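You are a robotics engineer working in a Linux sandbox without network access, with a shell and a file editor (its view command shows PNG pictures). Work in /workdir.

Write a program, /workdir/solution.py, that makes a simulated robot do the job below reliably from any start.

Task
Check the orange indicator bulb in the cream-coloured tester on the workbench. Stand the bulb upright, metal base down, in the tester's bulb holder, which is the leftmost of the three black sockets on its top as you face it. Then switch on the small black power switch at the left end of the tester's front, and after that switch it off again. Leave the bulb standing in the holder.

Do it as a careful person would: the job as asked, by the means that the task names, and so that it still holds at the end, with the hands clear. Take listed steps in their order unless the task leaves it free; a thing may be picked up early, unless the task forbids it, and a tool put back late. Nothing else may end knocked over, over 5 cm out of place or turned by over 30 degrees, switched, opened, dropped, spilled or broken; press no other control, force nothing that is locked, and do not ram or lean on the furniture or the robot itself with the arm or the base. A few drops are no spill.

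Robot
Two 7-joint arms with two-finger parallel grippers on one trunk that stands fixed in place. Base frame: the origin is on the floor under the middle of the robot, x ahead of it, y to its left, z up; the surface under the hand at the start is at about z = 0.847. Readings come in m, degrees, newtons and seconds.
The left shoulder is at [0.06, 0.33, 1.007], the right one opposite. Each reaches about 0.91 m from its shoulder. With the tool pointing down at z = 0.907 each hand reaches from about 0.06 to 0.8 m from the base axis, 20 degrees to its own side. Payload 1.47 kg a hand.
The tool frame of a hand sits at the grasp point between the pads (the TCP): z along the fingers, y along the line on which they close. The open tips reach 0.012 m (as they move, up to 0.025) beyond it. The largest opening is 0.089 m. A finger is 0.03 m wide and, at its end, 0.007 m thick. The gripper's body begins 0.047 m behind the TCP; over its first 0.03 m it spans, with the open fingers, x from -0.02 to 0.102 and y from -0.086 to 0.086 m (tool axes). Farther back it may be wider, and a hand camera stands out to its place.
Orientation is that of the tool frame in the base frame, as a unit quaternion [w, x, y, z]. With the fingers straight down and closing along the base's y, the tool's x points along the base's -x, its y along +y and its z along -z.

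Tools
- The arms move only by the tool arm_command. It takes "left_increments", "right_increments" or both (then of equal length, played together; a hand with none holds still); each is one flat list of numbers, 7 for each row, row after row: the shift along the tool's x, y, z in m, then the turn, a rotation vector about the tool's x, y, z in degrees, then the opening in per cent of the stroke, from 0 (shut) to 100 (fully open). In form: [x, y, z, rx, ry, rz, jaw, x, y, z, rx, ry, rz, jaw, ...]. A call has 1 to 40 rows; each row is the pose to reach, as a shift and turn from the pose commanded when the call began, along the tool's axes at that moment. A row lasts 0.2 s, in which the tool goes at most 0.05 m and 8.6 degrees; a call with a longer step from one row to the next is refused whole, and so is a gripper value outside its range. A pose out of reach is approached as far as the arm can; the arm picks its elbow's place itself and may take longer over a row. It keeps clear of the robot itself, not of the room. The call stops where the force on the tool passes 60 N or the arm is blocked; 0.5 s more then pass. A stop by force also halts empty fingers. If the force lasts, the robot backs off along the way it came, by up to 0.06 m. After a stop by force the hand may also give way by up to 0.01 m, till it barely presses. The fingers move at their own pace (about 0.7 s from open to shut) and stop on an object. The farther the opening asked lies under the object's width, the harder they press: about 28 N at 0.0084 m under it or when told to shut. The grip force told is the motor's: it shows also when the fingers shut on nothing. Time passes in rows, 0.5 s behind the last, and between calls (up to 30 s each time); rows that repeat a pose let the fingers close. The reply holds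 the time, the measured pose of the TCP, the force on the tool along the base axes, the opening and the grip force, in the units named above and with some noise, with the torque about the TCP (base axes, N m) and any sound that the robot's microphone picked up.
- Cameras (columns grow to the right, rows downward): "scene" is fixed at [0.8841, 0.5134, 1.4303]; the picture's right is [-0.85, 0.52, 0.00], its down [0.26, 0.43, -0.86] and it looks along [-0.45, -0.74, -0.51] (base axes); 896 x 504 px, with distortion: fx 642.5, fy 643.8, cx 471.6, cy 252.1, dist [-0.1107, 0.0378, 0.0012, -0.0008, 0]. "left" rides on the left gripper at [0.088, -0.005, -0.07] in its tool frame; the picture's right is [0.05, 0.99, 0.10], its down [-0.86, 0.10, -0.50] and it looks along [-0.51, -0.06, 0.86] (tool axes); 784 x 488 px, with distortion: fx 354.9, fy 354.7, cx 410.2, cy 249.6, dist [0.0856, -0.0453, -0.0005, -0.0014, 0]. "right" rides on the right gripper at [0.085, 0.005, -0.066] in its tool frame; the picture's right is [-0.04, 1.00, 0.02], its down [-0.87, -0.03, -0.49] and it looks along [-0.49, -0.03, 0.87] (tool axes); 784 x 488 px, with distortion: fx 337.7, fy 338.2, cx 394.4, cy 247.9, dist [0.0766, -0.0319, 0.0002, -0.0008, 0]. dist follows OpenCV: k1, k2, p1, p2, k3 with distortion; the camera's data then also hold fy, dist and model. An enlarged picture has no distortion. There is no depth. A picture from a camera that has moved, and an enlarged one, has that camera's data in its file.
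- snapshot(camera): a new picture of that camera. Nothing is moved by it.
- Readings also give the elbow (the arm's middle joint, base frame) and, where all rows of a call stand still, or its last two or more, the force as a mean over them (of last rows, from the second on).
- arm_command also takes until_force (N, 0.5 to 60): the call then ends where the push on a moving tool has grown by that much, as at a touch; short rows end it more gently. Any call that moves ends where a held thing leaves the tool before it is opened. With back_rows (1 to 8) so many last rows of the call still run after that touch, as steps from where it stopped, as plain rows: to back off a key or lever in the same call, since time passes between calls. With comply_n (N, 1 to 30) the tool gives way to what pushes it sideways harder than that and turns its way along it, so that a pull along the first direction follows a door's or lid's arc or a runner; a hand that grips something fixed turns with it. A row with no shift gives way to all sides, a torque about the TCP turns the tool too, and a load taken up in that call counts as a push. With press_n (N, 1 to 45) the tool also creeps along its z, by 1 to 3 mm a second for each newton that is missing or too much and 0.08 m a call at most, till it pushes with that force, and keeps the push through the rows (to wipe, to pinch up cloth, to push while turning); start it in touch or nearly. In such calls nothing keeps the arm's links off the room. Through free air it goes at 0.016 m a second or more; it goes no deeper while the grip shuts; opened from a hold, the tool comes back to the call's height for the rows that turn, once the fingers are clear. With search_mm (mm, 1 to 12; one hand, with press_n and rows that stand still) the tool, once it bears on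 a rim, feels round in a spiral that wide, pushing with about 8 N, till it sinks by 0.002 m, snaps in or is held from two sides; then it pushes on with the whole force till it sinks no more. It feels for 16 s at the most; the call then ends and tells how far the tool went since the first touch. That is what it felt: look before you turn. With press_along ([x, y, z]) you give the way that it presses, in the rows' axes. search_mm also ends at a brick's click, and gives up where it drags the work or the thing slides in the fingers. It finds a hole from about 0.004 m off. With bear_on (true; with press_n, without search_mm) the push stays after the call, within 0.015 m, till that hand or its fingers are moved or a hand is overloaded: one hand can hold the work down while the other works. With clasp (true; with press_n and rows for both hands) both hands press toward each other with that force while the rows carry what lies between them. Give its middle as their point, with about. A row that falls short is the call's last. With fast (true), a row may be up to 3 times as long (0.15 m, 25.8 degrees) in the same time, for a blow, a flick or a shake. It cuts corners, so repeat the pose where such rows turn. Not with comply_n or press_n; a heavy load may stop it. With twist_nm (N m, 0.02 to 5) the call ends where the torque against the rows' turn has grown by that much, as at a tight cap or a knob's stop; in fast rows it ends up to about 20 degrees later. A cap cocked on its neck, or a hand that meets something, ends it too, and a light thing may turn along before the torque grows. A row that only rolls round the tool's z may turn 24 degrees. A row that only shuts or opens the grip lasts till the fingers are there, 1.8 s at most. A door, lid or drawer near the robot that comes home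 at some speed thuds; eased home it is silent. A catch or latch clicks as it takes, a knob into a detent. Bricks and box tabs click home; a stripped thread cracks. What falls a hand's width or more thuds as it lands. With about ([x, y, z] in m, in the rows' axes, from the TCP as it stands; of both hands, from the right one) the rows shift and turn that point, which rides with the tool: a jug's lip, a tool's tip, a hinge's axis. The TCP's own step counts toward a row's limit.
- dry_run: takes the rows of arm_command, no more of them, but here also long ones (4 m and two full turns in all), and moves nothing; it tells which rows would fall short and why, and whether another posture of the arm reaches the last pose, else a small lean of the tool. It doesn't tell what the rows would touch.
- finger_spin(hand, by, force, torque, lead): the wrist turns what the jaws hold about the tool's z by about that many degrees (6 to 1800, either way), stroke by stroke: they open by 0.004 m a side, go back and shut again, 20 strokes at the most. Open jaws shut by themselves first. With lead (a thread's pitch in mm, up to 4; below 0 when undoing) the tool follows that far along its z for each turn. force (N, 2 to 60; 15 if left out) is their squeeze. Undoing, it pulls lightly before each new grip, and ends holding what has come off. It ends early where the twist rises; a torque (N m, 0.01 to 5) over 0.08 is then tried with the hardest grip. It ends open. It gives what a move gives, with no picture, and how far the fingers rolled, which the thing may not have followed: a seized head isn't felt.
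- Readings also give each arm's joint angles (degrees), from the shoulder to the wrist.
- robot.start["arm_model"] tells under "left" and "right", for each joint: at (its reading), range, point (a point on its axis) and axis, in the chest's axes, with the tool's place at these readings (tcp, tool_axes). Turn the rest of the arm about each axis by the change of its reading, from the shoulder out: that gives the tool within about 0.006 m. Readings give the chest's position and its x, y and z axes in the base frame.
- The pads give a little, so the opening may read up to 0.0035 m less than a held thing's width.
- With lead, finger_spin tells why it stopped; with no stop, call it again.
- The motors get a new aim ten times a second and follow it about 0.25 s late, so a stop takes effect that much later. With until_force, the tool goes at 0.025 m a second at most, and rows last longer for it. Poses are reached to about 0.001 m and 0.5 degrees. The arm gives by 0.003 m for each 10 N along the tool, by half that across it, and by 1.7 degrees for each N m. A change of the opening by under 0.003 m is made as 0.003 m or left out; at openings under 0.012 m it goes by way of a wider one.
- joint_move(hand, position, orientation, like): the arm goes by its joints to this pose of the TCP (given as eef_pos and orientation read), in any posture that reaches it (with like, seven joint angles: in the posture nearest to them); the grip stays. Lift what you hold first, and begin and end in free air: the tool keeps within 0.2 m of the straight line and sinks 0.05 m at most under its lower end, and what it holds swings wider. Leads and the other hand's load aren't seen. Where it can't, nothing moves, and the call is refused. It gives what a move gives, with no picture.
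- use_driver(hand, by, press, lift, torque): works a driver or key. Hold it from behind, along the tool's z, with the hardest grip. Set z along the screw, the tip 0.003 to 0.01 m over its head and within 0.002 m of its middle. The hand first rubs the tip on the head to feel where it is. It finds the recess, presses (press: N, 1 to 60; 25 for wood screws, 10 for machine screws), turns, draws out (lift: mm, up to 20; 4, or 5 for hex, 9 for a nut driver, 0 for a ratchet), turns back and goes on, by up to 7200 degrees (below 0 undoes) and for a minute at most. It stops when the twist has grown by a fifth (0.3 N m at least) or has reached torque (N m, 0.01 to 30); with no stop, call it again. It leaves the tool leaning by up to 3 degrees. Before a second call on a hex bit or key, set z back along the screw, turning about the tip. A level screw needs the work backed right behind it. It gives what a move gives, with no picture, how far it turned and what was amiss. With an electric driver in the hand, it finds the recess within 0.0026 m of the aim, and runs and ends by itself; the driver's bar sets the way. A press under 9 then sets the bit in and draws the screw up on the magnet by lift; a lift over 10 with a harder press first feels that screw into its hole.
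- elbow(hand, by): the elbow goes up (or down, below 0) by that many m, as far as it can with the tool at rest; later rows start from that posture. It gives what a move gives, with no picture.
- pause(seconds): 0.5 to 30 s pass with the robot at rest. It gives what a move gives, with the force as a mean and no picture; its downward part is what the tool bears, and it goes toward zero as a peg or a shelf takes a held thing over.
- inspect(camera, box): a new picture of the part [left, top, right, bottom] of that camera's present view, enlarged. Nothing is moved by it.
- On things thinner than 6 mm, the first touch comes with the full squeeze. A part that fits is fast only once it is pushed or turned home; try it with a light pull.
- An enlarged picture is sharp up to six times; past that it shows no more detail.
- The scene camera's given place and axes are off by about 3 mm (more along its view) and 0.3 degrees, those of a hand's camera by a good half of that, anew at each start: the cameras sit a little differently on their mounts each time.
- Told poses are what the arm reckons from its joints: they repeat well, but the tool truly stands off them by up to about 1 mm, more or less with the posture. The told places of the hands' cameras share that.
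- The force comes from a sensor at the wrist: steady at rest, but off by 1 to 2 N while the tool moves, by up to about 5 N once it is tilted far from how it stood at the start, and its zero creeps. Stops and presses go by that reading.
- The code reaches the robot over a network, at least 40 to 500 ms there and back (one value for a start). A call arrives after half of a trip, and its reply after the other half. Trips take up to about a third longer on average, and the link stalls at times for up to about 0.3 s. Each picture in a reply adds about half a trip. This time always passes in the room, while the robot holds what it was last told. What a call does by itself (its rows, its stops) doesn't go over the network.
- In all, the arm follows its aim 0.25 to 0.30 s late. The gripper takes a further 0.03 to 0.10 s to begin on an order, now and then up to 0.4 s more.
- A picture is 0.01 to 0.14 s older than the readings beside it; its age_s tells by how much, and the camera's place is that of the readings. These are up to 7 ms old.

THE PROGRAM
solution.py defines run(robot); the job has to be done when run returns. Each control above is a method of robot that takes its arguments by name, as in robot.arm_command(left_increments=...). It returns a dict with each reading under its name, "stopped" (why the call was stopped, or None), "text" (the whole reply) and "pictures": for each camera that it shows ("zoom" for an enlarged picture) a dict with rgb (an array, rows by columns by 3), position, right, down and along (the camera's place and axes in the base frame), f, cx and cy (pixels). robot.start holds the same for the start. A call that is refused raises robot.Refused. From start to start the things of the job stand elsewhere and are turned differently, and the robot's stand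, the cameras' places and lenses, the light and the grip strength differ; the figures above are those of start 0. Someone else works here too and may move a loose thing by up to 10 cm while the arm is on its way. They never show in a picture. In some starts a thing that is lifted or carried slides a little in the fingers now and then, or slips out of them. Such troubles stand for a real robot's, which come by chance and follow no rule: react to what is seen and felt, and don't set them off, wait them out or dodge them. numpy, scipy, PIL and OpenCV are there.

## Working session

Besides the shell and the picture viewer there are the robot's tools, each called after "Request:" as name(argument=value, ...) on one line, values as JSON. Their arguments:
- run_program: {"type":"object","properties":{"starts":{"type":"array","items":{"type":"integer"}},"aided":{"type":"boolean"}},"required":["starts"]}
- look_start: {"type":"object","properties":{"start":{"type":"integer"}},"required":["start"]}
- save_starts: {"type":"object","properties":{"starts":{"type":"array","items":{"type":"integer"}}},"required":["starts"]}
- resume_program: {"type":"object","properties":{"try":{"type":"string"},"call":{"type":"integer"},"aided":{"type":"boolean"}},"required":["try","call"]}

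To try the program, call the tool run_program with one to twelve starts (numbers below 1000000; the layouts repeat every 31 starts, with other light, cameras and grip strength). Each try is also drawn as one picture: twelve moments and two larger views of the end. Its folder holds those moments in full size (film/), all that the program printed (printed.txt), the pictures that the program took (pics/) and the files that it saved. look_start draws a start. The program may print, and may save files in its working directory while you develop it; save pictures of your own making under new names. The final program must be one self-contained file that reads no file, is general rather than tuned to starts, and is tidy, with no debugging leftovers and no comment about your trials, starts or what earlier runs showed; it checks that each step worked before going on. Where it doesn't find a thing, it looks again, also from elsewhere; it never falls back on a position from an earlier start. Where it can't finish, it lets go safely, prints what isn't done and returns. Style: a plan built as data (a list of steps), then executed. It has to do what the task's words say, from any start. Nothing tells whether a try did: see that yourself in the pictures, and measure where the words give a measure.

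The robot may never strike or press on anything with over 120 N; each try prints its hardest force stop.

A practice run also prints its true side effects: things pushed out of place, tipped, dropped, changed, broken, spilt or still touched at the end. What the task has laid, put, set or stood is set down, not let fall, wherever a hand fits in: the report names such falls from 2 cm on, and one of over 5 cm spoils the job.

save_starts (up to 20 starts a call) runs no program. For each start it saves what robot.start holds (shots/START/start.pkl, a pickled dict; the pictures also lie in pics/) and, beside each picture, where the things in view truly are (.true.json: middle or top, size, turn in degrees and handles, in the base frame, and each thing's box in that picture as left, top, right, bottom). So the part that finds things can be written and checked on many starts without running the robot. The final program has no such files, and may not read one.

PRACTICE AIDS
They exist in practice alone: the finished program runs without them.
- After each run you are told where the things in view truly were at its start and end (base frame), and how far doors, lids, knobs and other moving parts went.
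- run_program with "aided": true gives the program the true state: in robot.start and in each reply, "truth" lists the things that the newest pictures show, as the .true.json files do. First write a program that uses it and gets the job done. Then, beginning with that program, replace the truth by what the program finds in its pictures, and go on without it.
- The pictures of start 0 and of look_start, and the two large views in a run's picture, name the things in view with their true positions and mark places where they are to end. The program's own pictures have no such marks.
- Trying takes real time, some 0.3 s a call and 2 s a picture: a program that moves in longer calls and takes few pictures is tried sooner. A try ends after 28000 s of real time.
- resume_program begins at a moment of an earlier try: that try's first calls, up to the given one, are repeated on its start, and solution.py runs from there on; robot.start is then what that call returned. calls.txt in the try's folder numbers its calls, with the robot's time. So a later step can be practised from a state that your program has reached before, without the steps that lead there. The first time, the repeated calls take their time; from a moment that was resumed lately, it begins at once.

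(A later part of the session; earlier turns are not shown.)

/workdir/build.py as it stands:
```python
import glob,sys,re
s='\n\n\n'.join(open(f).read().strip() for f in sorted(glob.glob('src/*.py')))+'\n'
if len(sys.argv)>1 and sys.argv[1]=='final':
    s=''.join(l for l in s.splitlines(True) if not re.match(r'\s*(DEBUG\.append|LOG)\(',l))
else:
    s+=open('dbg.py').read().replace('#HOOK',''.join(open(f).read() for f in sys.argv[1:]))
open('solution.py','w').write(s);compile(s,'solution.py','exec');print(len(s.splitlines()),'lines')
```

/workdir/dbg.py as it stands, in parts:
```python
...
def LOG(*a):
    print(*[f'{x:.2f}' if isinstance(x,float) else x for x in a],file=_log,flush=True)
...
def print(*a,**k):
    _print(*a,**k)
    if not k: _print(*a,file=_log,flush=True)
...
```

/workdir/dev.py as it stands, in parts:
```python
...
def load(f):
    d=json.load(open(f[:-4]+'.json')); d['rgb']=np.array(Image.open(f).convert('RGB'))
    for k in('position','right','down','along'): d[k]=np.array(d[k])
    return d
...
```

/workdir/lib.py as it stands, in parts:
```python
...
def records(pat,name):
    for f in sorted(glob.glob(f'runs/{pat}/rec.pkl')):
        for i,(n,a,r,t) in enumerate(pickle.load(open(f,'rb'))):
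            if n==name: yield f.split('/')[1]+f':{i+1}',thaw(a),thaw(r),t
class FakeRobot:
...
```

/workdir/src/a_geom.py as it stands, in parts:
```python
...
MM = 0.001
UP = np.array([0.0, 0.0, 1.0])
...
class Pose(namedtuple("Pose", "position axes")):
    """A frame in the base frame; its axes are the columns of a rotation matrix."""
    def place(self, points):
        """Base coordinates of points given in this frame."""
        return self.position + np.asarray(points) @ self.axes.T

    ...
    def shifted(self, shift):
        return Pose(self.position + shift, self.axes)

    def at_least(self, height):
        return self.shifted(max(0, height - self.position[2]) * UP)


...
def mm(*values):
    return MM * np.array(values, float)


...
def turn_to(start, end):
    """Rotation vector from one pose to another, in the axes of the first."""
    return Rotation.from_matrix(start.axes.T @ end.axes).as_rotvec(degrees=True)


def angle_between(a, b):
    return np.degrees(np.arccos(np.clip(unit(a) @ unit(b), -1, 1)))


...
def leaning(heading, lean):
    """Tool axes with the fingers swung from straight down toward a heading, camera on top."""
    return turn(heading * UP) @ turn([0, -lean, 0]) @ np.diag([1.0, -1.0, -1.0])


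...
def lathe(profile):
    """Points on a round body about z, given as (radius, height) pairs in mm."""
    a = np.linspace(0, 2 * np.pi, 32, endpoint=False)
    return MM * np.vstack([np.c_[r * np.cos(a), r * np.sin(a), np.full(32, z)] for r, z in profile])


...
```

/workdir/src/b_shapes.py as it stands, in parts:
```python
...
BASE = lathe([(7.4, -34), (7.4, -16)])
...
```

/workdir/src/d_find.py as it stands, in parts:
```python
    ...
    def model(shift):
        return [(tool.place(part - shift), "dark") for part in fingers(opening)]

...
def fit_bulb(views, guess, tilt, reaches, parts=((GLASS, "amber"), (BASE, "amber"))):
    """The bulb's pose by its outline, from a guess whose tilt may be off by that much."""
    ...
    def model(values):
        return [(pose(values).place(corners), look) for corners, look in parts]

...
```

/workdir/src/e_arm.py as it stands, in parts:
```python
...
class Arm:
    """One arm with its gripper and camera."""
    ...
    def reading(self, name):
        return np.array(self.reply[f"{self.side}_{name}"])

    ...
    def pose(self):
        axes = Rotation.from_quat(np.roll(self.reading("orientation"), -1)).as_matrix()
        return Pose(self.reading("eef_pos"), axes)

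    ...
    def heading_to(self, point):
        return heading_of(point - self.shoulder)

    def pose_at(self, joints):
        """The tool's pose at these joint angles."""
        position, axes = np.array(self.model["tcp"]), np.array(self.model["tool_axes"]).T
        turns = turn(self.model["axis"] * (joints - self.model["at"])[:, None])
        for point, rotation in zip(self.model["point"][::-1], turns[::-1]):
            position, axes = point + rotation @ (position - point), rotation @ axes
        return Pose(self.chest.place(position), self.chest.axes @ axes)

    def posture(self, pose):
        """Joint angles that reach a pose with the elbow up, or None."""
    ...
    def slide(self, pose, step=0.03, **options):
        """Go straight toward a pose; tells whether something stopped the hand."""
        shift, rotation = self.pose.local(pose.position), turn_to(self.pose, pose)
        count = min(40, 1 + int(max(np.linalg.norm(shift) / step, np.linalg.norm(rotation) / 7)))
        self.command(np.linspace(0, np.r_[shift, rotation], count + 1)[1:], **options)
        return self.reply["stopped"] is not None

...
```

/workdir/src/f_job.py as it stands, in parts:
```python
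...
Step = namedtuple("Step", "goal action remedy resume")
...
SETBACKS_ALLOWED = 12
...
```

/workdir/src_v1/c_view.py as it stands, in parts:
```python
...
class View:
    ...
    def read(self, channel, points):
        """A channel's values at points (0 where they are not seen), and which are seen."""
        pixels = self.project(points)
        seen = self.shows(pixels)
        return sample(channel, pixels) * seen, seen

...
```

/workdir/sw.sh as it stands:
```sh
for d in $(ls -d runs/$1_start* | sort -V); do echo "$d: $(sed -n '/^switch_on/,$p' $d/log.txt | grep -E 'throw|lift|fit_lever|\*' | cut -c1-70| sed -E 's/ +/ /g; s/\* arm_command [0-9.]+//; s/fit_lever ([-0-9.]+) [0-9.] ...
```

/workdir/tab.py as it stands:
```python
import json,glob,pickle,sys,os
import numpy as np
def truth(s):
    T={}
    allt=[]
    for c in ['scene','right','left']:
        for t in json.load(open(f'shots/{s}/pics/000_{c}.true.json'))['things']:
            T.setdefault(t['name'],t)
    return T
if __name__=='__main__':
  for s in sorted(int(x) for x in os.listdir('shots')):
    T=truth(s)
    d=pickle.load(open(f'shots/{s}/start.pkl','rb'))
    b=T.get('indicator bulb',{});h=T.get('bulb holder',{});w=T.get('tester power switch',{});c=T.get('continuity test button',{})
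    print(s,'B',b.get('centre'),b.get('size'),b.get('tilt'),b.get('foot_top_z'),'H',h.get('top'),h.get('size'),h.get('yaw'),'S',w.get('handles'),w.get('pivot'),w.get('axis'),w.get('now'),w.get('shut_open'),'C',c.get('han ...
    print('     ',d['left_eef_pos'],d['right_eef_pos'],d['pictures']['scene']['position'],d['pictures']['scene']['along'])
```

Request:
run_program(starts=[6,1,7,12], aided=true)

```text
start 6: the program ran to its end; ended at 315 s after 179 calls; force stops 0; side effects: none; picture: runs/018_start6/film.png
truly, at the start (base frame, m): indicator bulb middle [0.288, -0.115, 0.874], turned -176.0 degrees; bulb holder top [0.714, 0.074, 0.938], turned -91.0 degrees; tester power switch middle [0.63, 0.09, 0.897], turned to 0.0 degrees (shut 0.0, open 50.0); relay middle [0.516, -0.058, 0.864], turned -52.0 degrees; continuity test button middle [0.633, -0.115, 0.885], slid to -0.0 (shut 0.0, open 0.006); injector tester bleed valve middle [0.587, -0.279, 0.882], turned to 90.0 degrees (shut 0.0, open 90.0); relay middle [0.619, -0.087, 0.864], turned -102.0 degrees; diesel injector middle [0.562, -0.292, 0.862], turned -1.0 degrees; scorched fuse middle [0.607, -0.029, 0.853], turned 98.0 degrees; tail light bulb middle [0.576, 0.166, 0.874], turned -91.0 degrees; fuse middle [0.574, 0.068, 0.853], turned 59.0 degrees; tail light bulb middle [0.58, 0.118, 0.874], turned -86.0 degrees; chamber pressure dial middle [0.634, 0.235, 0.898], turned to 0.0 degrees (shut 0.0, open 180.0); main bench second drawer middle [0.408, -0.032, 0.718], slid to 0.0 (shut 0.0, open 0.34); injector tester lever middle [0.678, -0.438, 1.072], turned to -0.0 degrees (shut 0.0, open 35.0); diesel injector middle [0.56, -0.422, 0.862], turned -1.0 degrees
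truly, at the end (base frame, m): indicator bulb middle [0.715, 0.074, 0.962], turned -179.0 degrees; bulb holder top [0.714, 0.074, 0.938], turned -91.0 degrees; tester power switch middle [0.63, 0.09, 0.897], turned to 0.0 degrees (shut 0.0, open 50.0); tail light bulb middle [0.576, 0.166, 0.874], turned -91.0 degrees; tail light bulb middle [0.58, 0.118, 0.874], turned -86.0 degrees; chamber pressure dial middle [0.634, 0.235, 0.898], turned to 0.0 degrees (shut 0.0, open 180.0); fuse middle [0.574, 0.068, 0.853], turned 59.0 degrees; spark test button middle [0.639, 0.36, 0.9], slid to -0.0 (shut 0.0, open 0.006); relay middle [0.516, -0.058, 0.864], turned -52.0 degrees; scorched fuse middle [0.607, -0.029, 0.853], turned 98.0 degrees; relay middle [0.619, -0.087, 0.864], turned -102.0 degrees; continuity test button middle [0.633, -0.115, 0.885], slid to -0.0 (shut 0.0, open 0.006); new spark plug middle [0.566, 0.416, 0.859], turned 1.0 degrees; new spark plug middle [0.567, 0.466, 0.859], turned -6.0 degrees
truly, parts that move: tester power switch turns from 0 (shut) to 50 (open) degrees: 0 at the start, 0 to 50 on the way, 0 at the end; continuity test button slides from 0 (shut) to 6 (open) mm: -0 at the start, -0 to -0 on the way, -0 at the end; injector tester bleed valve turns from 0 (shut) to 90 (open) degrees: 90 at the start, 90 to 90 on the way, 90 at the end; chamber pressure dial turns from 0 (shut) to 180 (open) degrees: 0 at the start, 0 to 0 on the way, 0 at the end; main bench second drawer slides from 0 (shut) to 340 (open) mm: 0 at the start, 0 to 0 on the way, 0 at the end; injector tester lever turns from 0 (shut) to 35 (open) degrees: -0 at the start, -0 to -0 on the way, -0 at the end; spark test button slides from 0 (shut) to 6 (open)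 mm: -0 at the start, -0 to -0 on the way, -0 at the end
Could not find the bulb: there is no bulb where it seemed to be
Could not stand the bulb in the holder: the bulb cannot be made out between the fingers
Could not stand the bulb in the holder: the bulb cannot be made out between the fingers
Done: the bulb stands in the holder; the tester was switched on and off.

start 1: the program ran to its end; ended at 96 s after 71 calls; force stops 0; side effects: amber bulb tipped; amber bulb on the floor; amber bulb was dropped, not set down; picture: runs/018_start1/film.png
truly, at the start (base frame, m): indicator bulb middle [0.507, -0.121, 0.866], turned -93.0 degrees; bulb holder top [0.745, 0.084, 0.93], turned -94.0 degrees; tester power switch middle [0.663, 0.105, 0.889], turned to 0.0 degrees (shut 0.0, open 50.0); relay middle [0.557, -0.094, 0.857], turned -45.0 degrees; relay middle [0.614, -0.135, 0.857], turned -141.0 degrees; injector tester bleed valve middle [0.599, -0.261, 0.874], turned to 90.0 degrees (shut 0.0, open 90.0); continuity test button middle [0.653, -0.099, 0.877], slid to -0.0 (shut 0.0, open 0.006); diesel injector middle [0.573, -0.272, 0.854], turned -4.0 degrees; scorched fuse middle [0.58, 0.04, 0.845], turned 52.0 degrees; tail light bulb middle [0.611, 0.129, 0.866], turned -58.0 degrees; fuse middle [0.65, 0.062, 0.845], turned 127.0 degrees; main bench second drawer middle [0.434, -0.004, 0.71], slid to 0.0 (shut 0.0, open 0.34); tail light bulb middle [0.611, 0.179, 0.866], turned -75.0 degrees; diesel injector middle [0.564, -0.401, 0.854], turned -4.0 degrees; injector tester lever middle [0.681, -0.424, 1.064], turned to -0.0 degrees (shut 0.0, open 35.0)
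truly, at the end (base frame, m): bulb holder top [0.745, 0.084, 0.93], turned -94.0 degrees; tester power switch middle [0.663, 0.105, 0.889], turned to 0.0 degrees (shut 0.0, open 50.0); chamber pressure dial middle [0.674, 0.25, 0.89], turned to 0.0 degrees (shut 0.0, open 180.0); tail light bulb middle [0.611, 0.179, 0.866], turned -75.0 degrees; tail light bulb middle [0.611, 0.129, 0.866], turned -58.0 degrees; spark test button middle [0.687, 0.374, 0.892], slid to -0.0 (shut 0.0, open 0.006); new spark plug middle [0.617, 0.434, 0.851], turned -2.0 degrees; scorched fuse middle [0.58, 0.04, 0.845], turned 52.0 degrees; fuse middle [0.65, 0.062, 0.845], turned 127.0 degrees; new spark plug middle [0.62, 0.485, 0.851], turned -9.0 degrees; relay middle [0.557, -0.094, 0.857], turned -45.0 degrees; continuity test button middle [0.653, -0.099, 0.877], slid to -0.0 (shut 0.0, open 0.006); plug cleaner lid middle [0.798, 0.592, 0.992], turned to -0.0 degrees (shut 0.0, open 100.0)
truly, parts that move: tester power switch turns from 0 (shut) to 50 (open) degrees: 0 at the start, 0 to 0 on the way, 0 at the end; injector tester bleed valve turns from 0 (shut) to 90 (open) degrees: 90 at the start, 90 to 90 on the way, 90 at the end; continuity test button slides from 0 (shut) to 6 (open) mm: -0 at the start, -0 to -0 on the way, -0 at the end; main bench second drawer slides from 0 (shut) to 340 (open) mm: 0 at the start, 0 to 0 on the way, 0 at the end; injector tester lever turns from 0 (shut) to 35 (open) degrees: -0 at the start, -0 to -0 on the way, -0 at the end; chamber pressure dial turns from 0 (shut) to 180 (open) degrees: 0 at the start, 0 to 0 on the way, 0 at the end; spark test button slides from 0 (shut) to 6 (open) mm: -0 at the start, -0 to -0 on the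 way, -0 at the end; plug cleaner lid turns from 0 (shut) to 100 (open) degrees: -0 at the start, -0 to -0 on the way, -0 at the end
Could not lay: the place is out of reach
Could not find the bulb: the place is out of reach
Could not pick up the bulb: the place is out of reach
Could not find the bulb: the place is out of reach
Could not find the bulb: the bulb is not in view
Could not find the bulb: the bulb is not in view
Could not pick up the bulb: the bulb is no longer where it was
Could not find the bulb: the place is out of reach
Could not find the bulb: the bulb is not in view
Could not find the bulb: the bulb is not in view
Could not find the bulb: the bulb is not in view
Could not find the bulb: the bulb is not in view
Not done: find the bulb, choose a grasp, pick up the bulb, hold the bulb by its sides, stand the bulb in the holder, let go of the bulb, see that the bulb stands, switch the tester on, switch the tester off, see that the bulb still stands, take the hand away

start 7: the program ran to its end; ended at 229 s after 172 calls; force stops 0; side effects: none; picture: runs/018_start7/film.png
truly, at the start (base frame, m): indicator bulb middle [0.408, -0.184, 0.864], turned 84.0 degrees; bulb holder top [0.789, 0.138, 0.928], turned -86.0 degrees; tester power switch middle [0.704, 0.147, 0.887], turned to 0.0 degrees (shut 0.0, open 50.0); relay middle [0.585, -0.062, 0.855], turned -74.0 degrees; tail light bulb middle [0.643, 0.218, 0.864], turned -86.0 degrees; injector tester bleed valve middle [0.692, -0.224, 0.872], turned to 90.0 degrees (shut 0.0, open 90.0); diesel injector middle [0.668, -0.239, 0.853], turned 4.0 degrees; tail light bulb middle [0.657, 0.165, 0.864], turned -114.0 degrees
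truly, at the end (base frame, m): indicator bulb middle [0.791, 0.138, 0.952], turned 143.0 degrees; bulb holder top [0.789, 0.138, 0.928], turned -86.0 degrees; tester power switch middle [0.704, 0.147, 0.887], turned to 0.0 degrees (shut 0.0, open 50.0); tail light bulb middle [0.643, 0.218, 0.864], turned -86.0 degrees; tail light bulb middle [0.657, 0.165, 0.864], turned -114.0 degrees; chamber pressure dial middle [0.696, 0.292, 0.889], turned to 0.0 degrees (shut 0.0, open 180.0); fuse middle [0.632, 0.121, 0.843], turned 97.0 degrees; scorched fuse middle [0.624, 0.05, 0.843], turned 132.0 degrees; spark test button middle [0.691, 0.417, 0.891], slid to -0.0 (shut 0.0, open 0.006); relay middle [0.703, -0.023, 0.855], turned -138.0 degrees; continuity test button middle [0.723, -0.057, 0.876], slid to -0.0 (shut 0.0, open 0.006); relay middle [0.598, -0.075, 0.855], turned -46.0 degrees; new spark plug middle [0.613, 0.466, 0.85], turned 6.0 degrees; new spark plug middle [0.61, 0.517, 0.85], turned -1.0 degrees
truly, parts that move: tester power switch turns from 0 (shut) to 50 (open) degrees: 0 at the start, 0 to 50 on the way, 0 at the end; injector tester bleed valve turns from 0 (shut) to 90 (open) degrees: 90 at the start, 90 to 90 on the way, 90 at the end; continuity test button slides from 0 (shut) to 6 (open) mm: -0 at the start, -0 to -0 on the way, -0 at the end; chamber pressure dial turns from 0 (shut) to 180 (open) degrees: 0 at the start, 0 to 0 on the way, 0 at the end; main bench second drawer slides from 0 (shut) to 340 (open) mm: 0 at the start, 0 to 0 on the way, 0 at the end; spark test button slides from 0 (shut) to 6 (open) mm: -0 at the start, -0 to -0 on the way, -0 at the end; injector tester lever turns from 0 (shut) to 35 (open) degrees: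 -0 at the start, -0 to -0 on the way, -0 at the end; radiator cap tester bleed valve turns from 0 (shut) to 90 (open) degrees: 90 at the start, 90 to 90 on the way, 90 at the end
Could not lay: it found no way there; nothing moved
Could not find the bulb: it found no way there; nothing moved
Could not find the bulb: there is no bulb where it seemed to be
Could not find the bulb: there is no bulb where it seemed to be
Could not pick up the bulb: the bulb is no longer where it was
Could not find the bulb: there is no bulb where it seemed to be
Could not find the bulb: there is no bulb where it seemed to be
Could not find the bulb: the bulb is not in view
Done: the bulb stands in the holder; the tester was switched on and off.

start 12: the program ran to its end; ended at 252 s after 172 calls; force stops 0; side effects: none; picture: runs/018_start12/film.png
truly, at the start (base frame, m): indicator bulb middle [0.428, -0.146, 0.865], turned -134.0 degrees; bulb holder top [0.717, 0.033, 0.929], turned -86.0 degrees; tester power switch middle [0.632, 0.042, 0.888], turned to 0.0 degrees (shut 0.0, open 50.0); tail light bulb middle [0.56, 0.111, 0.865], turned -130.0 degrees; chamber pressure dial middle [0.623, 0.187, 0.889], turned to 0.0 degrees (shut 0.0, open 180.0); tail light bulb middle [0.581, 0.057, 0.865], turned -25.0 degrees; relay middle [0.541, -0.143, 0.855], turned -72.0 degrees; new spark plug middle [0.542, 0.362, 0.85], turned 6.0 degrees; spark test button middle [0.619, 0.312, 0.891], slid to -0.0 (shut 0.0, open 0.006); scorched fuse middle [0.583, -0.065, 0.844], turned 145.0 degrees; relay middle [0.602, -0.195, 0.855], turned -88.0 degrees; new spark plug middle [0.538, 0.412, 0.85], turned -1.0 degrees; continuity test button middle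 [0.651, -0.162, 0.876], slid to -0.0 (shut 0.0, open 0.006); fuse middle [0.631, 0.026, 0.844], turned 77.0 degrees; injector tester bleed valve middle [0.619, -0.329, 0.873], turned to 90.0 degrees (shut 0.0, open 90.0)
truly, at the end (base frame, m): indicator bulb middle [0.718, 0.033, 0.953], turned -2.0 degrees; bulb holder top [0.717, 0.033, 0.929], turned -86.0 degrees; tester power switch middle [0.632, 0.042, 0.888], turned to -0.0 degrees (shut 0.0, open 50.0); tail light bulb middle [0.56, 0.111, 0.865], turned -130.0 degrees; chamber pressure dial middle [0.623, 0.187, 0.889], turned to 0.0 degrees (shut 0.0, open 180.0); tail light bulb middle [0.581, 0.057, 0.865], turned -25.0 degrees; fuse middle [0.631, 0.026, 0.844], turned 77.0 degrees; scorched fuse middle [0.583, -0.065, 0.844], turned 145.0 degrees; relay middle [0.541, -0.143, 0.855], turned -72.0 degrees; continuity test button middle [0.651, -0.162, 0.876], slid to -0.0 (shut 0.0, open 0.006); relay middle [0.602, -0.195, 0.855], turned -88.0 degrees
truly, parts that move: tester power switch turns from 0 (shut) to 50 (open) degrees: 0 at the start, 0 to 50 on the way, -0 at the end; chamber pressure dial turns from 0 (shut) to 180 (open) degrees: 0 at the start, 0 to 0 on the way, 0 at the end; spark test button slides from 0 (shut) to 6 (open) mm: -0 at the start, -0 to -0 on the way, -0 at the end; continuity test button slides from 0 (shut) to 6 (open) mm: -0 at the start, -0 to -0 on the way, -0 at the end; injector tester bleed valve turns from 0 (shut) to 90 (open) degrees: 90 at the start, 90 to 90 on the way, 90 at the end; main bench second drawer slides from 0 (shut) to 340 (open) mm: 0 at the start, 0 to 0 on the way, 0 at the end; injector tester lever turns from 0 (shut) to 35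 (open) degrees: -0 at the start, -0 to -0 on the way, -0 at the end; plug cleaner lid turns from 0 (shut) to 100 (open) degrees: -0 at the start, -0 to -0 on the way, -0 at the end
Could not lay: it found no way there; nothing moved
Could not find the bulb: it found no way there; nothing moved
Could not find the bulb: there is no bulb where it seemed to be
Could not find the bulb: the bulb is not in view
Could not find the bulb: the bulb is not in view
Could not find the bulb: there is no bulb where it seemed to be
Could not find the bulb: there is no bulb where it seemed to be
Could not find the bulb: the bulb is not in view
Could not find the bulb: the bulb is not in view
Could not pick up the bulb: the bulb is no longer where it was
Could not find the bulb: there is no bulb where it seemed to be
Done: the bulb stands in the holder; the tester was switched on and off.
```

```bash
cd /workdir && sed -n '/^find_bulb/,/^switch_on/p' runs/018_start6/log.txt | cut -c1-140 | head -50; ./sw.sh 018; echo; for s in 7 12; do sed -n '/spot_bulb/,$p' runs/018_start$s/log.txt | cut -c1-140 | head -12; done; grep -n -i "refus" runs/018_start7/calls.txt | head
```

```text
find_bulb 65.60
   spot_bulb [455.   20.  874.6]
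     swing 68.50 [0.442, 0.1, 1.051] [ 33 -33  -2 153  16  16 -21]
     swing 73.50 [0.374, 0.014, 1.051] [ 43 -33   2 153 -15  16  20]
   spot_bulb [455.   20.  866.6]
   fit_bulb foot [-282.4  -35.2  -80.6] tilt 81.62 [55. 74.] w 88.40 err [-0.1  0.1  1.5] 83
Could not find the bulb: there is no bulb where it seemed to be
look_elsewhere 74.80
     swing 79.40 [0.58, 0.05, 1.131] [ 30  -7  -2 119   0  24   0]
find_bulb 79.40
   spot_bulb [485.  -35.  944.6]
     swing 82.30 [0.475, 0.046, 1.095] [ 36 -23  -2 139  13  19 -17]
     swing 84.70 [0.404, -0.038, 1.095] [ 45 -23   2 139 -12  20  17]
   spot_bulb [455.   20.  866.6]
   fit_bulb foot [-282.3  -35.2  -79.3] tilt 82.25 [64. 98.] w 88.40 err [0.1 0.  2.5] 83
choose_grasp 84.70
   costs [np.float64(3.0), np.float64(371.0)]
grasp 2.97 [ 0.   0.  18.5] 0.03 swing -0.20 lean -22.25
pick_bulb 84.70
     swing 88.40 [0.473, -0.023, 1.066] [ 43   4   0 100  -6  66   8]
     swing 90.40 [0.463, 0.016, 1.051] [ 39  30  -1  61   0 111   0]
   fit_bulb foot [-279.7  -37.5  -79.4] tilt 79.41 [91. 96.] w 38.40 err [ 2.4 -2.2  3.6] 83
   fit_bulb foot [-280.8  -36.5  -81.2] tilt 82.05 [97.  0.] w 38.40 err [ 1.4 -1.4  0.7] 83
check_hold 103.70
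insert_bulb 103.70
     swing 105.90 [0.633, 0.003, 1.051] [31 22 -2 81  1 59  0]
     swing 108.40 [0.699, 0.079, 1.051] [ 22  15   0 117   1 -12  -1]
   fit_bulb_from_above foot [ 6.8 -2.3 40.7] tilt 7.87 [96.  0. 44.] w 24.00 err [ 1.6 -0.6  0.1] 4
Could not stand the bulb in the holder: the bulb cannot be made out between the fingers
look_again 109.50
     swing 114.10 [0.632, 0.003, 1.051] [28 22  3 81 -1 59  1]
     swing 116.30 [0.463, 0.015, 1.051] [ 36  30   3  61  -1 111   1]
   * arm_command 123.50 stopped in row 22 (left hand): the force on the tool changed by as much as was asked; the commanded pose now l 
     swing 131.70 [0.464, 0.01, 1.064] [ 34  -2   4 107   0  64   1]
     swing 133.80 [0.411, 0.057, 1.064] [ 37 -34   1 153   1  16  -1]
find_bulb 133.80
   spot_bulb [495.  -55.  965.6]
     swing 136.70 [0.487, 0.026, 1.116] [ 36 -20  -1 133  11  22 -15]
     swing 139.00 [0.414, -0.056, 1.116] [ 46 -20   2 132 -11  23  15]
   spot_bulb [455.   20.  860.6]
   fit_bulb foot [-282.   -39.1  -80. ] tilt 81.66 [64. 97.] w 88.80 err [-0.   0.1  2.1] 83
choose_grasp 139.00
   costs [np.float64(0.0), np.float64(1040.0)]
grasp 0.00 [ 0.   0.  18.5] 0.03 swing 2.76 lean -21.66
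pick_bulb 139.00
     swing 143.60 [0.465, 0.013, 1.051] [ 38  30  -1  61   2 111   2]
   fit_bulb foot [-279.4  -41.6  -79.2] tilt 79.40 [91. 96.] w 38.40 err [ 2.4 -2.4  3.8] 83
   fit_bulb foot [-280.6  -41.   -82. ] tilt 80.85 [99.  0.] w 38.40 err [ 1.4 -1.7  0.4] 83
check_hold 156.90
insert_bulb 156.90
runs/018_start1: 
runs/018_start6:  0.1 0. 0. 0.1  click 0. => -24.06 50.00  [ -1.4 0.4 -13. ] => -4.50 30.90  click  [ -1. 1.2 -13.5] => 26.55 0.00
runs/018_start7:  7.1 2.4 0.8  click -0.5 => -23.56 50.00  [ 6.5 -4.3 -10.2] => -6.62 33.10  [ 8.4 -0.3 -11.5] => 11.41 14.60  click  [ 4.4 -1.8 -10.1] => 26.85 0.00
runs/018_start12:  1.3 1.3 0.7  click 0. => -23.97 50.00  [ 1.8 3.6 -13.8] => -5.18 31.50  [ -0.1 4.3 -10.3]  click => 26.23 -0.00

   spot_bulb [ 410.  -185.   865.2]
     swing 19.80 [0.422, -0.104, 1.041] [ 45  -7   7 133  21  10 -24]
     swing 23.60 [0.331, -0.166, 1.041] [ 55  -7   6 133 -16   9  20]
   spot_bulb [ 410.  -185.   869.2]
   fit_bulb foot [-403.5 -292.5  -88.3] tilt 0.45 [100. 100.] w 88.70 err [2.  0.7 0.9] 0
     swing 27.70 [0.401, -0.17, 1.041] [ 56   2  -1 135   0 -17   0]
   fit_bulb foot [-403.6 -292.6  -88.2] tilt 0.51 [100.   0.] w 38.00 err [1.8 0.8 1. ] 0
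   fit_bulb foot [-403.3 -293.2  -87.4] tilt 1.31 [100.   0.] w 38.00 err [1.8 0.5 1.8] 0
Could not lay: it found no way there; nothing moved
Could not find the bulb: it found no way there; nothing moved
look_elsewhere 39.20
     swing 41.80 [0.58, 0.05, 1.121] [ 29  -7   0 120   0  22   0]
   spot_bulb [ 430.  -150.   873.7]
     swing 21.20 [0.437, -0.069, 1.04] [ 46 -10   2 136  20  10 -23]
     swing 25.40 [0.35, -0.136, 1.04] [ 55 -10   2 136 -19  10  22]
   spot_bulb [ 430.  -145.   873.7]
   fit_bulb foot [-301.2 -156.4  -87.5] tilt 0.42 [100. 100.] w 88.80 err [ 0.6  0.4 -0.8] 0
     swing 30.00 [0.419, -0.133, 1.04] [ 46  -1   7 139   2 -18  -1]
   fit_bulb foot [-301.  -156.6  -88.1] tilt 0.66 [100.   0.] w 38.10 err [ 0.9  0.5 -1.4] 0
   fit_bulb foot [-301.  -156.   -87.1] tilt 0.32 [100.  33.] w 38.10 err [ 0.9  0.7 -0.4] 0
Could not lay: it found no way there; nothing moved
Could not find the bulb: it found no way there; nothing moved
look_elsewhere 42.00
     swing 45.30 [0.58, 0.05, 1.12] [ 29  -7  -1 120  -1  22   0]
```

```bash
cd /workdir && cat > t11.py <<'E'
from lib import *
a=Arm(FakeRobot(7),'left')
for p,sw,now in(((0.53,0.12,1.041),-100,[56,2,-1,135,0,-17,0]),((0.446,0.044,1.04),165,[46,-1,7,139,2,-18,-1])):
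    p=np.array(p);j=a.posture(Pose(p,leaning(a.heading_to(p)+sw,0)));print(j.round())
    print([ (a.pose_at(np.array(now)+(j-now)*t).position*1000).round().tolist() for t in(0,.25,.5,.75,1)])
E
python t11.py; ls runs/018_start6/*.jpg | sed 's/.*\///' | tr '\n' ' '; cd runs/018_start6; python - <<'E'
from PIL import Image
import glob
M=Image.new('RGB',(1200,640))
im=Image.open('f13_fit_bulb.jpg');M.paste(im.crop((292,164,492,324)).resize((400,320)),(0,0));M.paste(im.crop((1076,164,1276,324)).resize((400,320)),(400,0))
M.paste(Image.open('f17_fit_bulb.jpg').crop((192,84,592,404)),(800,0))
for i,f in enumerate(sorted(glob.glob('*above.jpg'))[:3]): M.paste(Image.open(f).crop((192,84,592,404)),(400*i,320))
M.save('../../pics/a.png')
E
```

```text
[  24.    7.    0.   96.   -0.   77. -100.]
[[407.0, -165.0, 1043.0], [476.0, -121.0, 1023.0], [522.0, -52.0, 1014.0], [541.0, 32.0, 1020.0], [530.0, 120.0, 1041.0]]
[ 37.   0.  -0. 105.  -0.  75. 165.]
[[416.0, -135.0, 1041.0], [449.0, -114.0, 1021.0], [466.0, -74.0, 1012.0], [465.0, -19.0, 1018.0], [446.0, 44.0, 1040.0]]
f02_fit_camera.jpg f03_fit_tester.jpg f04_fit_tester.jpg f05_fit_tester.jpg f08_fit_bulb.jpg f09_fit_bulb.jpg f10_fit_bulb.jpg f13_fit_bulb.jpg f16_fit_bulb.jpg f17_fit_bulb.jpg f18_fit_bulb.jpg f19_fit_bulb_from_above.jpg f22_fit_bulb.jpg f23_fit_bulb.jpg f24_fit_bulb.jpg f25_fit_bulb_from_above.jpg f28_fit_bulb.jpg f29_fit_bulb.jpg f30_fit_bulb.jpg f31_fit_bulb_from_above.jpg f32_fit_bulb_from_above.jpg f33_fit_bulb_from_above.jpg f34_fit_bulb_from_above.jpg f35_fit_bulb.jpg f36_fit_lever.jpg f37_fit_lever.jpg f38_fit_lever.jpg f39_fit_bulb.jpg 
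```

View /workdir/pics/a.png

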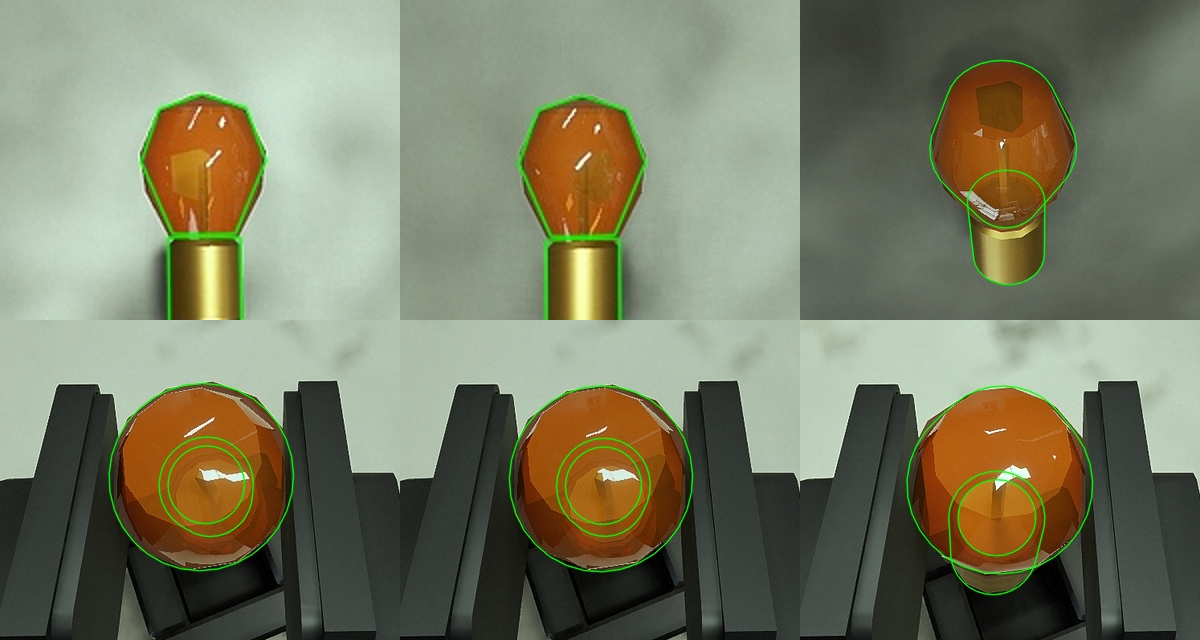

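```bash
cd /workdir && cat > t12.py <<'E'
import lib
from lib import *
R=[r for r in records('018_start6','fit_bulb') if len(r[1][0])==2]+[r for r in records('013_start1','fit_bulb') if len(r[1][0])==2][:3]+[r for r in records('016_start3[1-4]','fit_bulb') if len(r[1][0])==2]
for prof in ([(6.5,-15),(12.85,0),(9,11),(0,14)],[(6.5,-15.5),(11.6,-7),(12.85,0),(9,11),(0,14)],[(6.5,-16),(11.3,-8),(12.85,0),(9,11),(0,14)],[(6.5,-16),(11.6,-7),(12.9,0.5),(9,11),(0,14)],[(6.7,-16),(11.2,-7.5),(12.9,0.5),(9,11),(0,14)]):
    o=''
    for tag,a,r,t in R:
        f=fit_bulb(*a,((lathe(prof),'amber'),(BASE,'amber')));o+=f" {f.support[0]*100:.0f}/{angle_between(f.values.axes[:,2],UP):.0f}/{(f.values.place(mm(0,0,-10))-t['indicator bulb']['centre'])[2]/MM:.1f}"
    print(prof[:3],o)
E
python t12.py
cat > h5.py <<'E'
def experiment(job):
    arm=job.arm
    def jm(q):
        p=arm.pose_at(np.array(q,float))
        try:
            arm.reply=arm.robot.joint_move(hand=arm.side,position=p.position.tolist(),like=list(map(float,q)),orientation=np.roll(Rotation.from_matrix(p.axes).as_quat(),1).tolist());return True
        except arm.robot.Refused as e: LOG('REFUSED',q,p.position[2],str(e)[:200]);return False
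    home=[50,-10,0,135,0,-17,0];jm(home)
    for q in ([40,-5,0,115,0,30,0],[40,-5,0,115,0,30,-50],[40,-5,0,115,0,30,82],[50,-10,0,135,0,-17,-60],[24,0,0,96,0,77,-100],[37,-8,0,105,0,75,165]):
        if jm(q): jm(home)
        else:
            p=arm.pose_at(np.array(q,float));arm.slide(p);LOG('slid',(arm.pose.position-p.position)/MM,turn_to(arm.pose,p),arm.reading('joint angles').round())
            jm(q);jm(home) or arm.slide(arm.pose_at(np.array(home,float)))
PLAN=PLAN[:2]+[Step('x',experiment,None,experiment)];SETBACKS_ALLOWED=1
E
python build.py h5.py
```

```text
[(6.5, -15), (12.85, 0), (9, 11)]  100/0/1.7 55/82/1.5 64/82/2.5 64/82/2.1 65/81/1.6 100/1/2.6 69/81/2.1 66/82/0.9 100/0/2.1 100/1/1.6 98/0/0.5 100/1/2.0 100/0/2.4
[(6.5, -15.5), (11.6, -7), (12.85, 0)]  100/0/1.7 98/82/1.4 93/83/2.5 92/82/2.2 93/81/1.6 100/0/2.6 95/82/2.0 95/82/0.7 100/0/2.1 100/1/1.6 98/0/0.6 100/0/2.0 100/0/2.4
[(6.5, -16), (11.3, -8), (12.85, 0)]  100/0/1.7 100/81/1.4 98/83/2.4 97/83/2.1 99/82/1.4 100/1/2.6 99/82/2.0 100/82/0.7 100/0/2.1 100/1/1.7 98/0/0.6 100/1/2.0 100/0/2.5
[(6.5, -16), (11.6, -7), (12.9, 0.5)]  100/1/1.1 100/82/1.3 97/83/2.4 97/83/2.3 98/82/1.4 100/1/2.0 97/82/1.9 99/83/0.7 100/0/1.5 100/1/1.1 99/0/-0.1 100/1/1.5 100/1/1.9
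[(6.7, -16), (11.2, -7.5), (12.9, 0.5)]  100/1/1.1 100/82/1.4 98/83/2.5 98/82/2.3 98/81/1.5 100/1/2.0 100/82/2.0 100/82/0.8 100/0/1.5 100/1/1.2 98/0/-0.1 100/1/1.4 100/1/1.9
1088 lines
```

Request:
run_program(starts=[7], aided=true)

```text
start 7: the program ran to its end; ended at 43 s after 16 calls; force stops 0; side effects: none; picture: runs/019_start7/film.png
truly, at the start (base frame, m): indicator bulb middle [0.408, -0.184, 0.864], turned 84.0 degrees; bulb holder top [0.789, 0.138, 0.928], turned -86.0 degrees; tester power switch middle [0.704, 0.147, 0.887], turned to 0.0 degrees (shut 0.0, open 50.0); relay middle [0.585, -0.062, 0.855], turned -74.0 degrees; tail light bulb middle [0.643, 0.218, 0.864], turned -86.0 degrees; injector tester bleed valve middle [0.692, -0.224, 0.872], turned to 90.0 degrees (shut 0.0, open 90.0); diesel injector middle [0.668, -0.239, 0.853], turned 4.0 degrees; tail light bulb middle [0.657, 0.165, 0.864], turned -114.0 degrees
truly, at the end (base frame, m): indicator bulb middle [0.408, -0.184, 0.864], turned 84.0 degrees; bulb holder top [0.789, 0.138, 0.928], turned -86.0 degrees; tester power switch middle [0.704, 0.147, 0.887], turned to 0.0 degrees (shut 0.0, open 50.0); relay middle [0.585, -0.062, 0.855], turned -74.0 degrees; injector tester bleed valve middle [0.692, -0.224, 0.872], turned to 90.0 degrees (shut 0.0, open 90.0); diesel injector middle [0.668, -0.239, 0.853], turned 4.0 degrees; scorched fuse middle [0.624, 0.05, 0.843], turned 132.0 degrees; continuity test button middle [0.723, -0.057, 0.876], slid to -0.0 (shut 0.0, open 0.006); relay middle [0.703, -0.023, 0.855], turned -138.0 degrees; fuse middle [0.632, 0.121, 0.843], turned 97.0 degrees
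truly, parts that move: tester power switch turns from 0 (shut) to 50 (open) degrees: 0 at the start, 0 to 0 on the way, 0 at the end; injector tester bleed valve turns from 0 (shut) to 90 (open) degrees: 90 at the start, 90 to 90 on the way, 90 at the end; continuity test button slides from 0 (shut) to 6 (open) mm: -0 at the start, -0 to -0 on the way, -0 at the end; chamber pressure dial turns from 0 (shut) to 180 (open) degrees: 0 at the start, 0 to 0 on the way, 0 at the end; main bench second drawer slides from 0 (shut) to 340 (open) mm: 0 at the start, 0 to 0 on the way, 0 at the end; injector tester lever turns from 0 (shut) to 35 (open) degrees: -0 at the start, -0 to -0 on the way, -0 at the end; spark test button slides from 0 (shut) to 6 (open) mm: -0 at the start, -0 to -0 on the way, -0 at the end
Done: the bulb stands in the holder; the tester was switched on and off.
```

```bash
cd /workdir && cut -c1-200 runs/019_start7/log.txt
```

```text
find_tester 0
   spot_tester [790. 135. 923.]
ready_arm 0
     swing 9.30 [0.438, 0.052, 1.152] [ 50 -20 -12 114  -5  62 -70]
     swing 11.50 [0.5, 0.0, 1.115] [ 37 -14   0 128   0  21   1]
     swing 13.10 [0.435, -0.118, 1.168] [ 52 -10  -1 135   2 -17  -2]
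     swing 15.00 [0.513, -0.051, 1.119] [ 39  -5   1 115   1  30   0]
     swing 16.80 [0.435, -0.118, 1.168] [ 55 -10  -3 135   7 -17  -7]
     swing 18.60 [0.513, -0.051, 1.119] [ 42  -5  -2 115  -1  30 -50]
     swing 20.40 [0.435, -0.118, 1.168] [ 48 -10   1 135  -2 -17   2]
     swing 22.80 [0.513, -0.051, 1.119] [ 33  -5   7 115   1  30  82]
     swing 25.20 [0.435, -0.118, 1.168] [ 41 -10   7 135  -7 -17   7]
     swing 27.40 [0.435, -0.118, 1.168] [ 49 -10   0 135  -2 -17 -58]
     swing 29.40 [0.435, -0.118, 1.168] [ 56 -10  -4 135   6 -17  -6]
     swing 32.20 [0.523, 0.124, 1.106] [  34    0  -10   96    0   77 -100]
     swing 35.00 [0.435, -0.118, 1.168] [ 55 -10  -3 135   6 -17  -6]
     swing 39.10 [0.436, 0.047, 1.106] [ 30  -8   6 105   1  75 164]
     swing 43.20 [0.435, -0.118, 1.168] [ 48 -10   1 135  -1 -17   1]
Done: the bulb stands in the holder; the tester was switched on and off.
```

```bash
cd /workdir && sed -n '24,33p' runs/018_start7/calls.txt; sed -i 's/GLASS = lathe(.*/GLASS = lathe([(6.7, -16), (11.2, -7.5), (12.9, 0.5), (9, 11), (0, 14)])/' src/b_shapes.py
cat > h6.py <<'E'
def _run(robot):
    s=robot.start;print(list(s.keys()));print(s['left_joint angles'],s['left_eef_pos'])
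    arm=Arm.__new__(Arm);arm.robot,arm.side,arm.reply=robot,'left',s;arm.model=MODEL;arm.opening=0.02
    arm.chest=Pose(np.array(s["chest position"]), np.array(s["chest axes"]).T);arm.shoulder=arm.chest.place(arm.model["point"][0])
    def jm(p,q):
        try:
            k=dict(like=list(map(float,q))) if q is not None else {}
            arm.reply=arm.robot.joint_move(hand=arm.side,position=p.position.tolist(),orientation=np.roll(Rotation.from_matrix(p.axes).as_quat(),1).tolist(),**k);print('ok',arm.reading('joint angles'));return True
        except arm.robot.Refused as e: print('REFUSED',q,p.position[2],str(e)[:200]);return False
    p=np.array((0.53,0.12,1.041));j=arm.posture(Pose(p,leaning(arm.heading_to(p)-100,0)));h=(j+arm.reading('joint angles'))/2
    P=arm.pose_at(h)
    jm(P.at_least(1.041),h) or jm(P,h) or jm(P.at_least(1.08),h) or jm(P.at_least(1.041),None)
E
python - <<'E' >> h6.py
import pickle
print('MODEL=',pickle.load(open('shots/7/start.pkl','rb'))['arm_model']['left'])
E
python build.py h6.py
```

```text
24 34.8 s arm_command
25 34.9 s inspect
26 36.8 s arm_command
27 39.2 s arm_command
28 41.8 s joint_move
29 41.9 s snapshot
30 42.1 s snapshot
31 44.0 s joint_move
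32 44.1 s inspect
33 46.5 s joint_move
1087 lines
```

Request:
resume_program(try="018_start7", call=27, aided=true)

```text
start 7: the program ran to its end; ended at 43 s after 4 calls; force stops 0; side effects: amber bulb tipped; amber bulb is still touched; picture: runs/020_start7/film.png
truly, at the start (base frame, m): indicator bulb middle [0.408, -0.184, 0.864], turned 84.0 degrees; bulb holder top [0.789, 0.138, 0.928], turned -86.0 degrees; tester power switch middle [0.704, 0.147, 0.887], turned to 0.0 degrees (shut 0.0, open 50.0); relay middle [0.585, -0.062, 0.855], turned -74.0 degrees; tail light bulb middle [0.643, 0.218, 0.864], turned -86.0 degrees; injector tester bleed valve middle [0.692, -0.224, 0.872], turned to 90.0 degrees (shut 0.0, open 90.0); diesel injector middle [0.668, -0.239, 0.853], turned 4.0 degrees; tail light bulb middle [0.657, 0.165, 0.864], turned -114.0 degrees
truly, at the end (base frame, m): indicator bulb middle [0.529, -0.054, 1.018], turned 60.0 degrees; bulb holder top [0.789, 0.138, 0.928], turned -86.0 degrees; tester power switch middle [0.704, 0.147, 0.887], turned to 0.0 degrees (shut 0.0, open 50.0); relay middle [0.585, -0.062, 0.855], turned -74.0 degrees; scorched fuse middle [0.624, 0.05, 0.843], turned 132.0 degrees; continuity test button middle [0.723, -0.057, 0.876], slid to -0.0 (shut 0.0, open 0.006); relay middle [0.703, -0.023, 0.855], turned -138.0 degrees; fuse middle [0.632, 0.121, 0.843], turned 97.0 degrees; injector tester bleed valve middle [0.692, -0.224, 0.872], turned to 90.0 degrees (shut 0.0, open 90.0); diesel injector middle [0.668, -0.239, 0.853], turned 4.0 degrees; tail light bulb middle [0.657, 0.165, 0.864], turned -114.0 degrees; main bench second drawer middle [0.493,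 0.007, 0.708], slid to 0.0 (shut 0.0, open 0.34); tail light bulb middle [0.643, 0.218, 0.864], turned -86.0 degrees; diesel injector middle [0.677, -0.369, 0.853], turned 4.0 degrees; chamber pressure dial middle [0.696, 0.292, 0.889], turned to 0.0 degrees (shut 0.0, open 180.0); injector tester lever middle [0.796, -0.375, 1.063], turned to -0.0 degrees (shut 0.0, open 35.0)
truly, parts that move: tester power switch turns from 0 (shut) to 50 (open) degrees: 0 at the start, 0 to 0 on the way, 0 at the end; injector tester bleed valve turns from 0 (shut) to 90 (open) degrees: 90 at the start, 90 to 90 on the way, 90 at the end; continuity test button slides from 0 (shut) to 6 (open) mm: -0 at the start, -0 to -0 on the way, -0 at the end; chamber pressure dial turns from 0 (shut) to 180 (open) degrees: 0 at the start, 0 to 0 on the way, 0 at the end; main bench second drawer slides from 0 (shut) to 340 (open) mm: 0 at the start, 0 to 0 on the way, 0 at the end; spark test button slides from 0 (shut) to 6 (open) mm: -0 at the start, -0 to -0 on the way, -0 at the end; injector tester lever turns from 0 (shut) to 35 (open) degrees: -0 at the start, -0 to -0 on the way, -0 at the end
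['stopped', 'text', 't', 'left_eef_pos', 'left_orientation', 'left_wrist_force', 'left_moment', 'left_gripper_width', 'left_grasp_force', 'left_joint angles', 'left_elbow', 'right_eef_pos', 'right_orientation', 'right_wrist_force', 'right_moment', 'right_gripper_width', 'right_grasp_force', 'right_joint angles', 'right_elbow', "left joints allow a turn about the tool's z of", 'chest position', 'chest axes', 'truth', 'pictures', 'arm_model']
[53.6, 2.3, 2.1, 134.9, -0.6, -17.2, 0.5] [0.4005, -0.171, 1.0413]
REFUSED [ 38.8   4.6   1.1 115.6  -0.3  29.7 -49.7] 1.041 it found no way there; nothing moved
REFUSED [ 38.8   4.6   1.1 115.6  -0.3  29.7 -49.7] 1.0133677196725133 it found no way there; nothing moved
REFUSED [ 38.8   4.6   1.1 115.6  -0.3  29.7 -49.7] 1.08 it found no way there; nothing moved
ok [-31.9  11.6  75.4 112.1 -19.7  35.9 -36.5]
```

```bash
cd /workdir && python - <<'E'
s=open('h6.py').read()
s=s.replace("    jm(P.at_least(1.041),h) or jm(P,h) or jm(P.at_least(1.08),h) or jm(P.at_least(1.041),None)",
"""    print(list(s['pictures']))
    G=Pose(p,leaning(arm.heading_to(p)-100,0))
    jm(arm.pose.shifted(0.01*UP),arm.reading('joint angles'))
    arm.slide(P.at_least(1.041));print('slid',(arm.pose.position-P.at_least(1.041).position)/MM,turn_to(arm.pose,P),arm.reading('joint angles'))
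    jm(G,j)""")
open('h6.py','w').write(s)
E
python build.py h6.py
```

```text
1091 lines
```

Request:
resume_program(try="018_start7", call=27)

```text
start 7: the program ran to its end; ended at 46 s after 3 calls; force stops 0; side effects: amber bulb tipped; amber bulb is still touched; picture: runs/021_start7/film.png
truly, at the start (base frame, m): indicator bulb middle [0.408, -0.184, 0.864], turned 84.0 degrees; bulb holder top [0.789, 0.138, 0.928], turned -86.0 degrees; tester power switch middle [0.704, 0.147, 0.887], turned to 0.0 degrees (shut 0.0, open 50.0); relay middle [0.585, -0.062, 0.855], turned -74.0 degrees; tail light bulb middle [0.643, 0.218, 0.864], turned -86.0 degrees; injector tester bleed valve middle [0.692, -0.224, 0.872], turned to 90.0 degrees (shut 0.0, open 90.0); diesel injector middle [0.668, -0.239, 0.853], turned 4.0 degrees; tail light bulb middle [0.657, 0.165, 0.864], turned -114.0 degrees
truly, at the end (base frame, m): indicator bulb middle [0.534, 0.127, 1.018], turned -3.0 degrees; bulb holder top [0.789, 0.138, 0.928], turned -86.0 degrees; tester power switch middle [0.704, 0.147, 0.887], turned to 0.0 degrees (shut 0.0, open 50.0); tail light bulb middle [0.657, 0.165, 0.864], turned -114.0 degrees; fuse middle [0.632, 0.121, 0.843], turned 97.0 degrees; scorched fuse middle [0.624, 0.05, 0.843], turned 132.0 degrees; tail light bulb middle [0.643, 0.218, 0.864], turned -86.0 degrees; relay middle [0.585, -0.062, 0.855], turned -74.0 degrees; chamber pressure dial middle [0.696, 0.292, 0.889], turned to 0.0 degrees (shut 0.0, open 180.0); relay middle [0.703, -0.023, 0.855], turned -138.0 degrees; continuity test button middle [0.723, -0.057, 0.876], slid to -0.0 (shut 0.0, open 0.006); spark test button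 middle [0.691, 0.417, 0.891], slid to -0.0 (shut 0.0, open 0.006); new spark plug middle [0.613, 0.466, 0.85], turned 6.0 degrees; injector tester bleed valve middle [0.692, -0.224, 0.872], turned to 90.0 degrees (shut 0.0, open 90.0); diesel injector middle [0.668, -0.239, 0.853], turned 4.0 degrees; new spark plug middle [0.61, 0.517, 0.85], turned -1.0 degrees
truly, parts that move: tester power switch turns from 0 (shut) to 50 (open) degrees: 0 at the start, 0 to 0 on the way, 0 at the end; injector tester bleed valve turns from 0 (shut) to 90 (open) degrees: 90 at the start, 90 to 90 on the way, 90 at the end; continuity test button slides from 0 (shut) to 6 (open) mm: -0 at the start, -0 to -0 on the way, -0 at the end; chamber pressure dial turns from 0 (shut) to 180 (open) degrees: 0 at the start, 0 to 0 on the way, 0 at the end; spark test button slides from 0 (shut) to 6 (open) mm: -0 at the start, -0 to -0 on the way, -0 at the end
['stopped', 'text', 't', 'left_eef_pos', 'left_orientation', 'left_wrist_force', 'left_moment', 'left_gripper_width', 'left_grasp_force', 'left_joint angles', 'left_elbow', 'right_eef_pos', 'right_orientation', 'right_wrist_force', 'right_moment', 'right_gripper_width', 'right_grasp_force', 'right_joint angles', 'right_elbow', "left joints allow a turn about the tool's z of", 'chest position', 'chest axes', 'pictures', 'arm_model']
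[53.6, 2.3, 2.1, 134.9, -0.6, -17.2, 0.5] [0.4005, -0.171, 1.0413]
[]
ok [ 53.3   1.2   2.2 134.3  -1.3 -15.5   1.1]
slid [-0.6  0.6 -0.6] [ 0.   0.1 -0.2] [-36.9  20.4  84.1 111.1 -34.   39.8 -27.5]
ok [  24.2    6.9   -0.1   96.4    0.2   76.7 -100.2]
```

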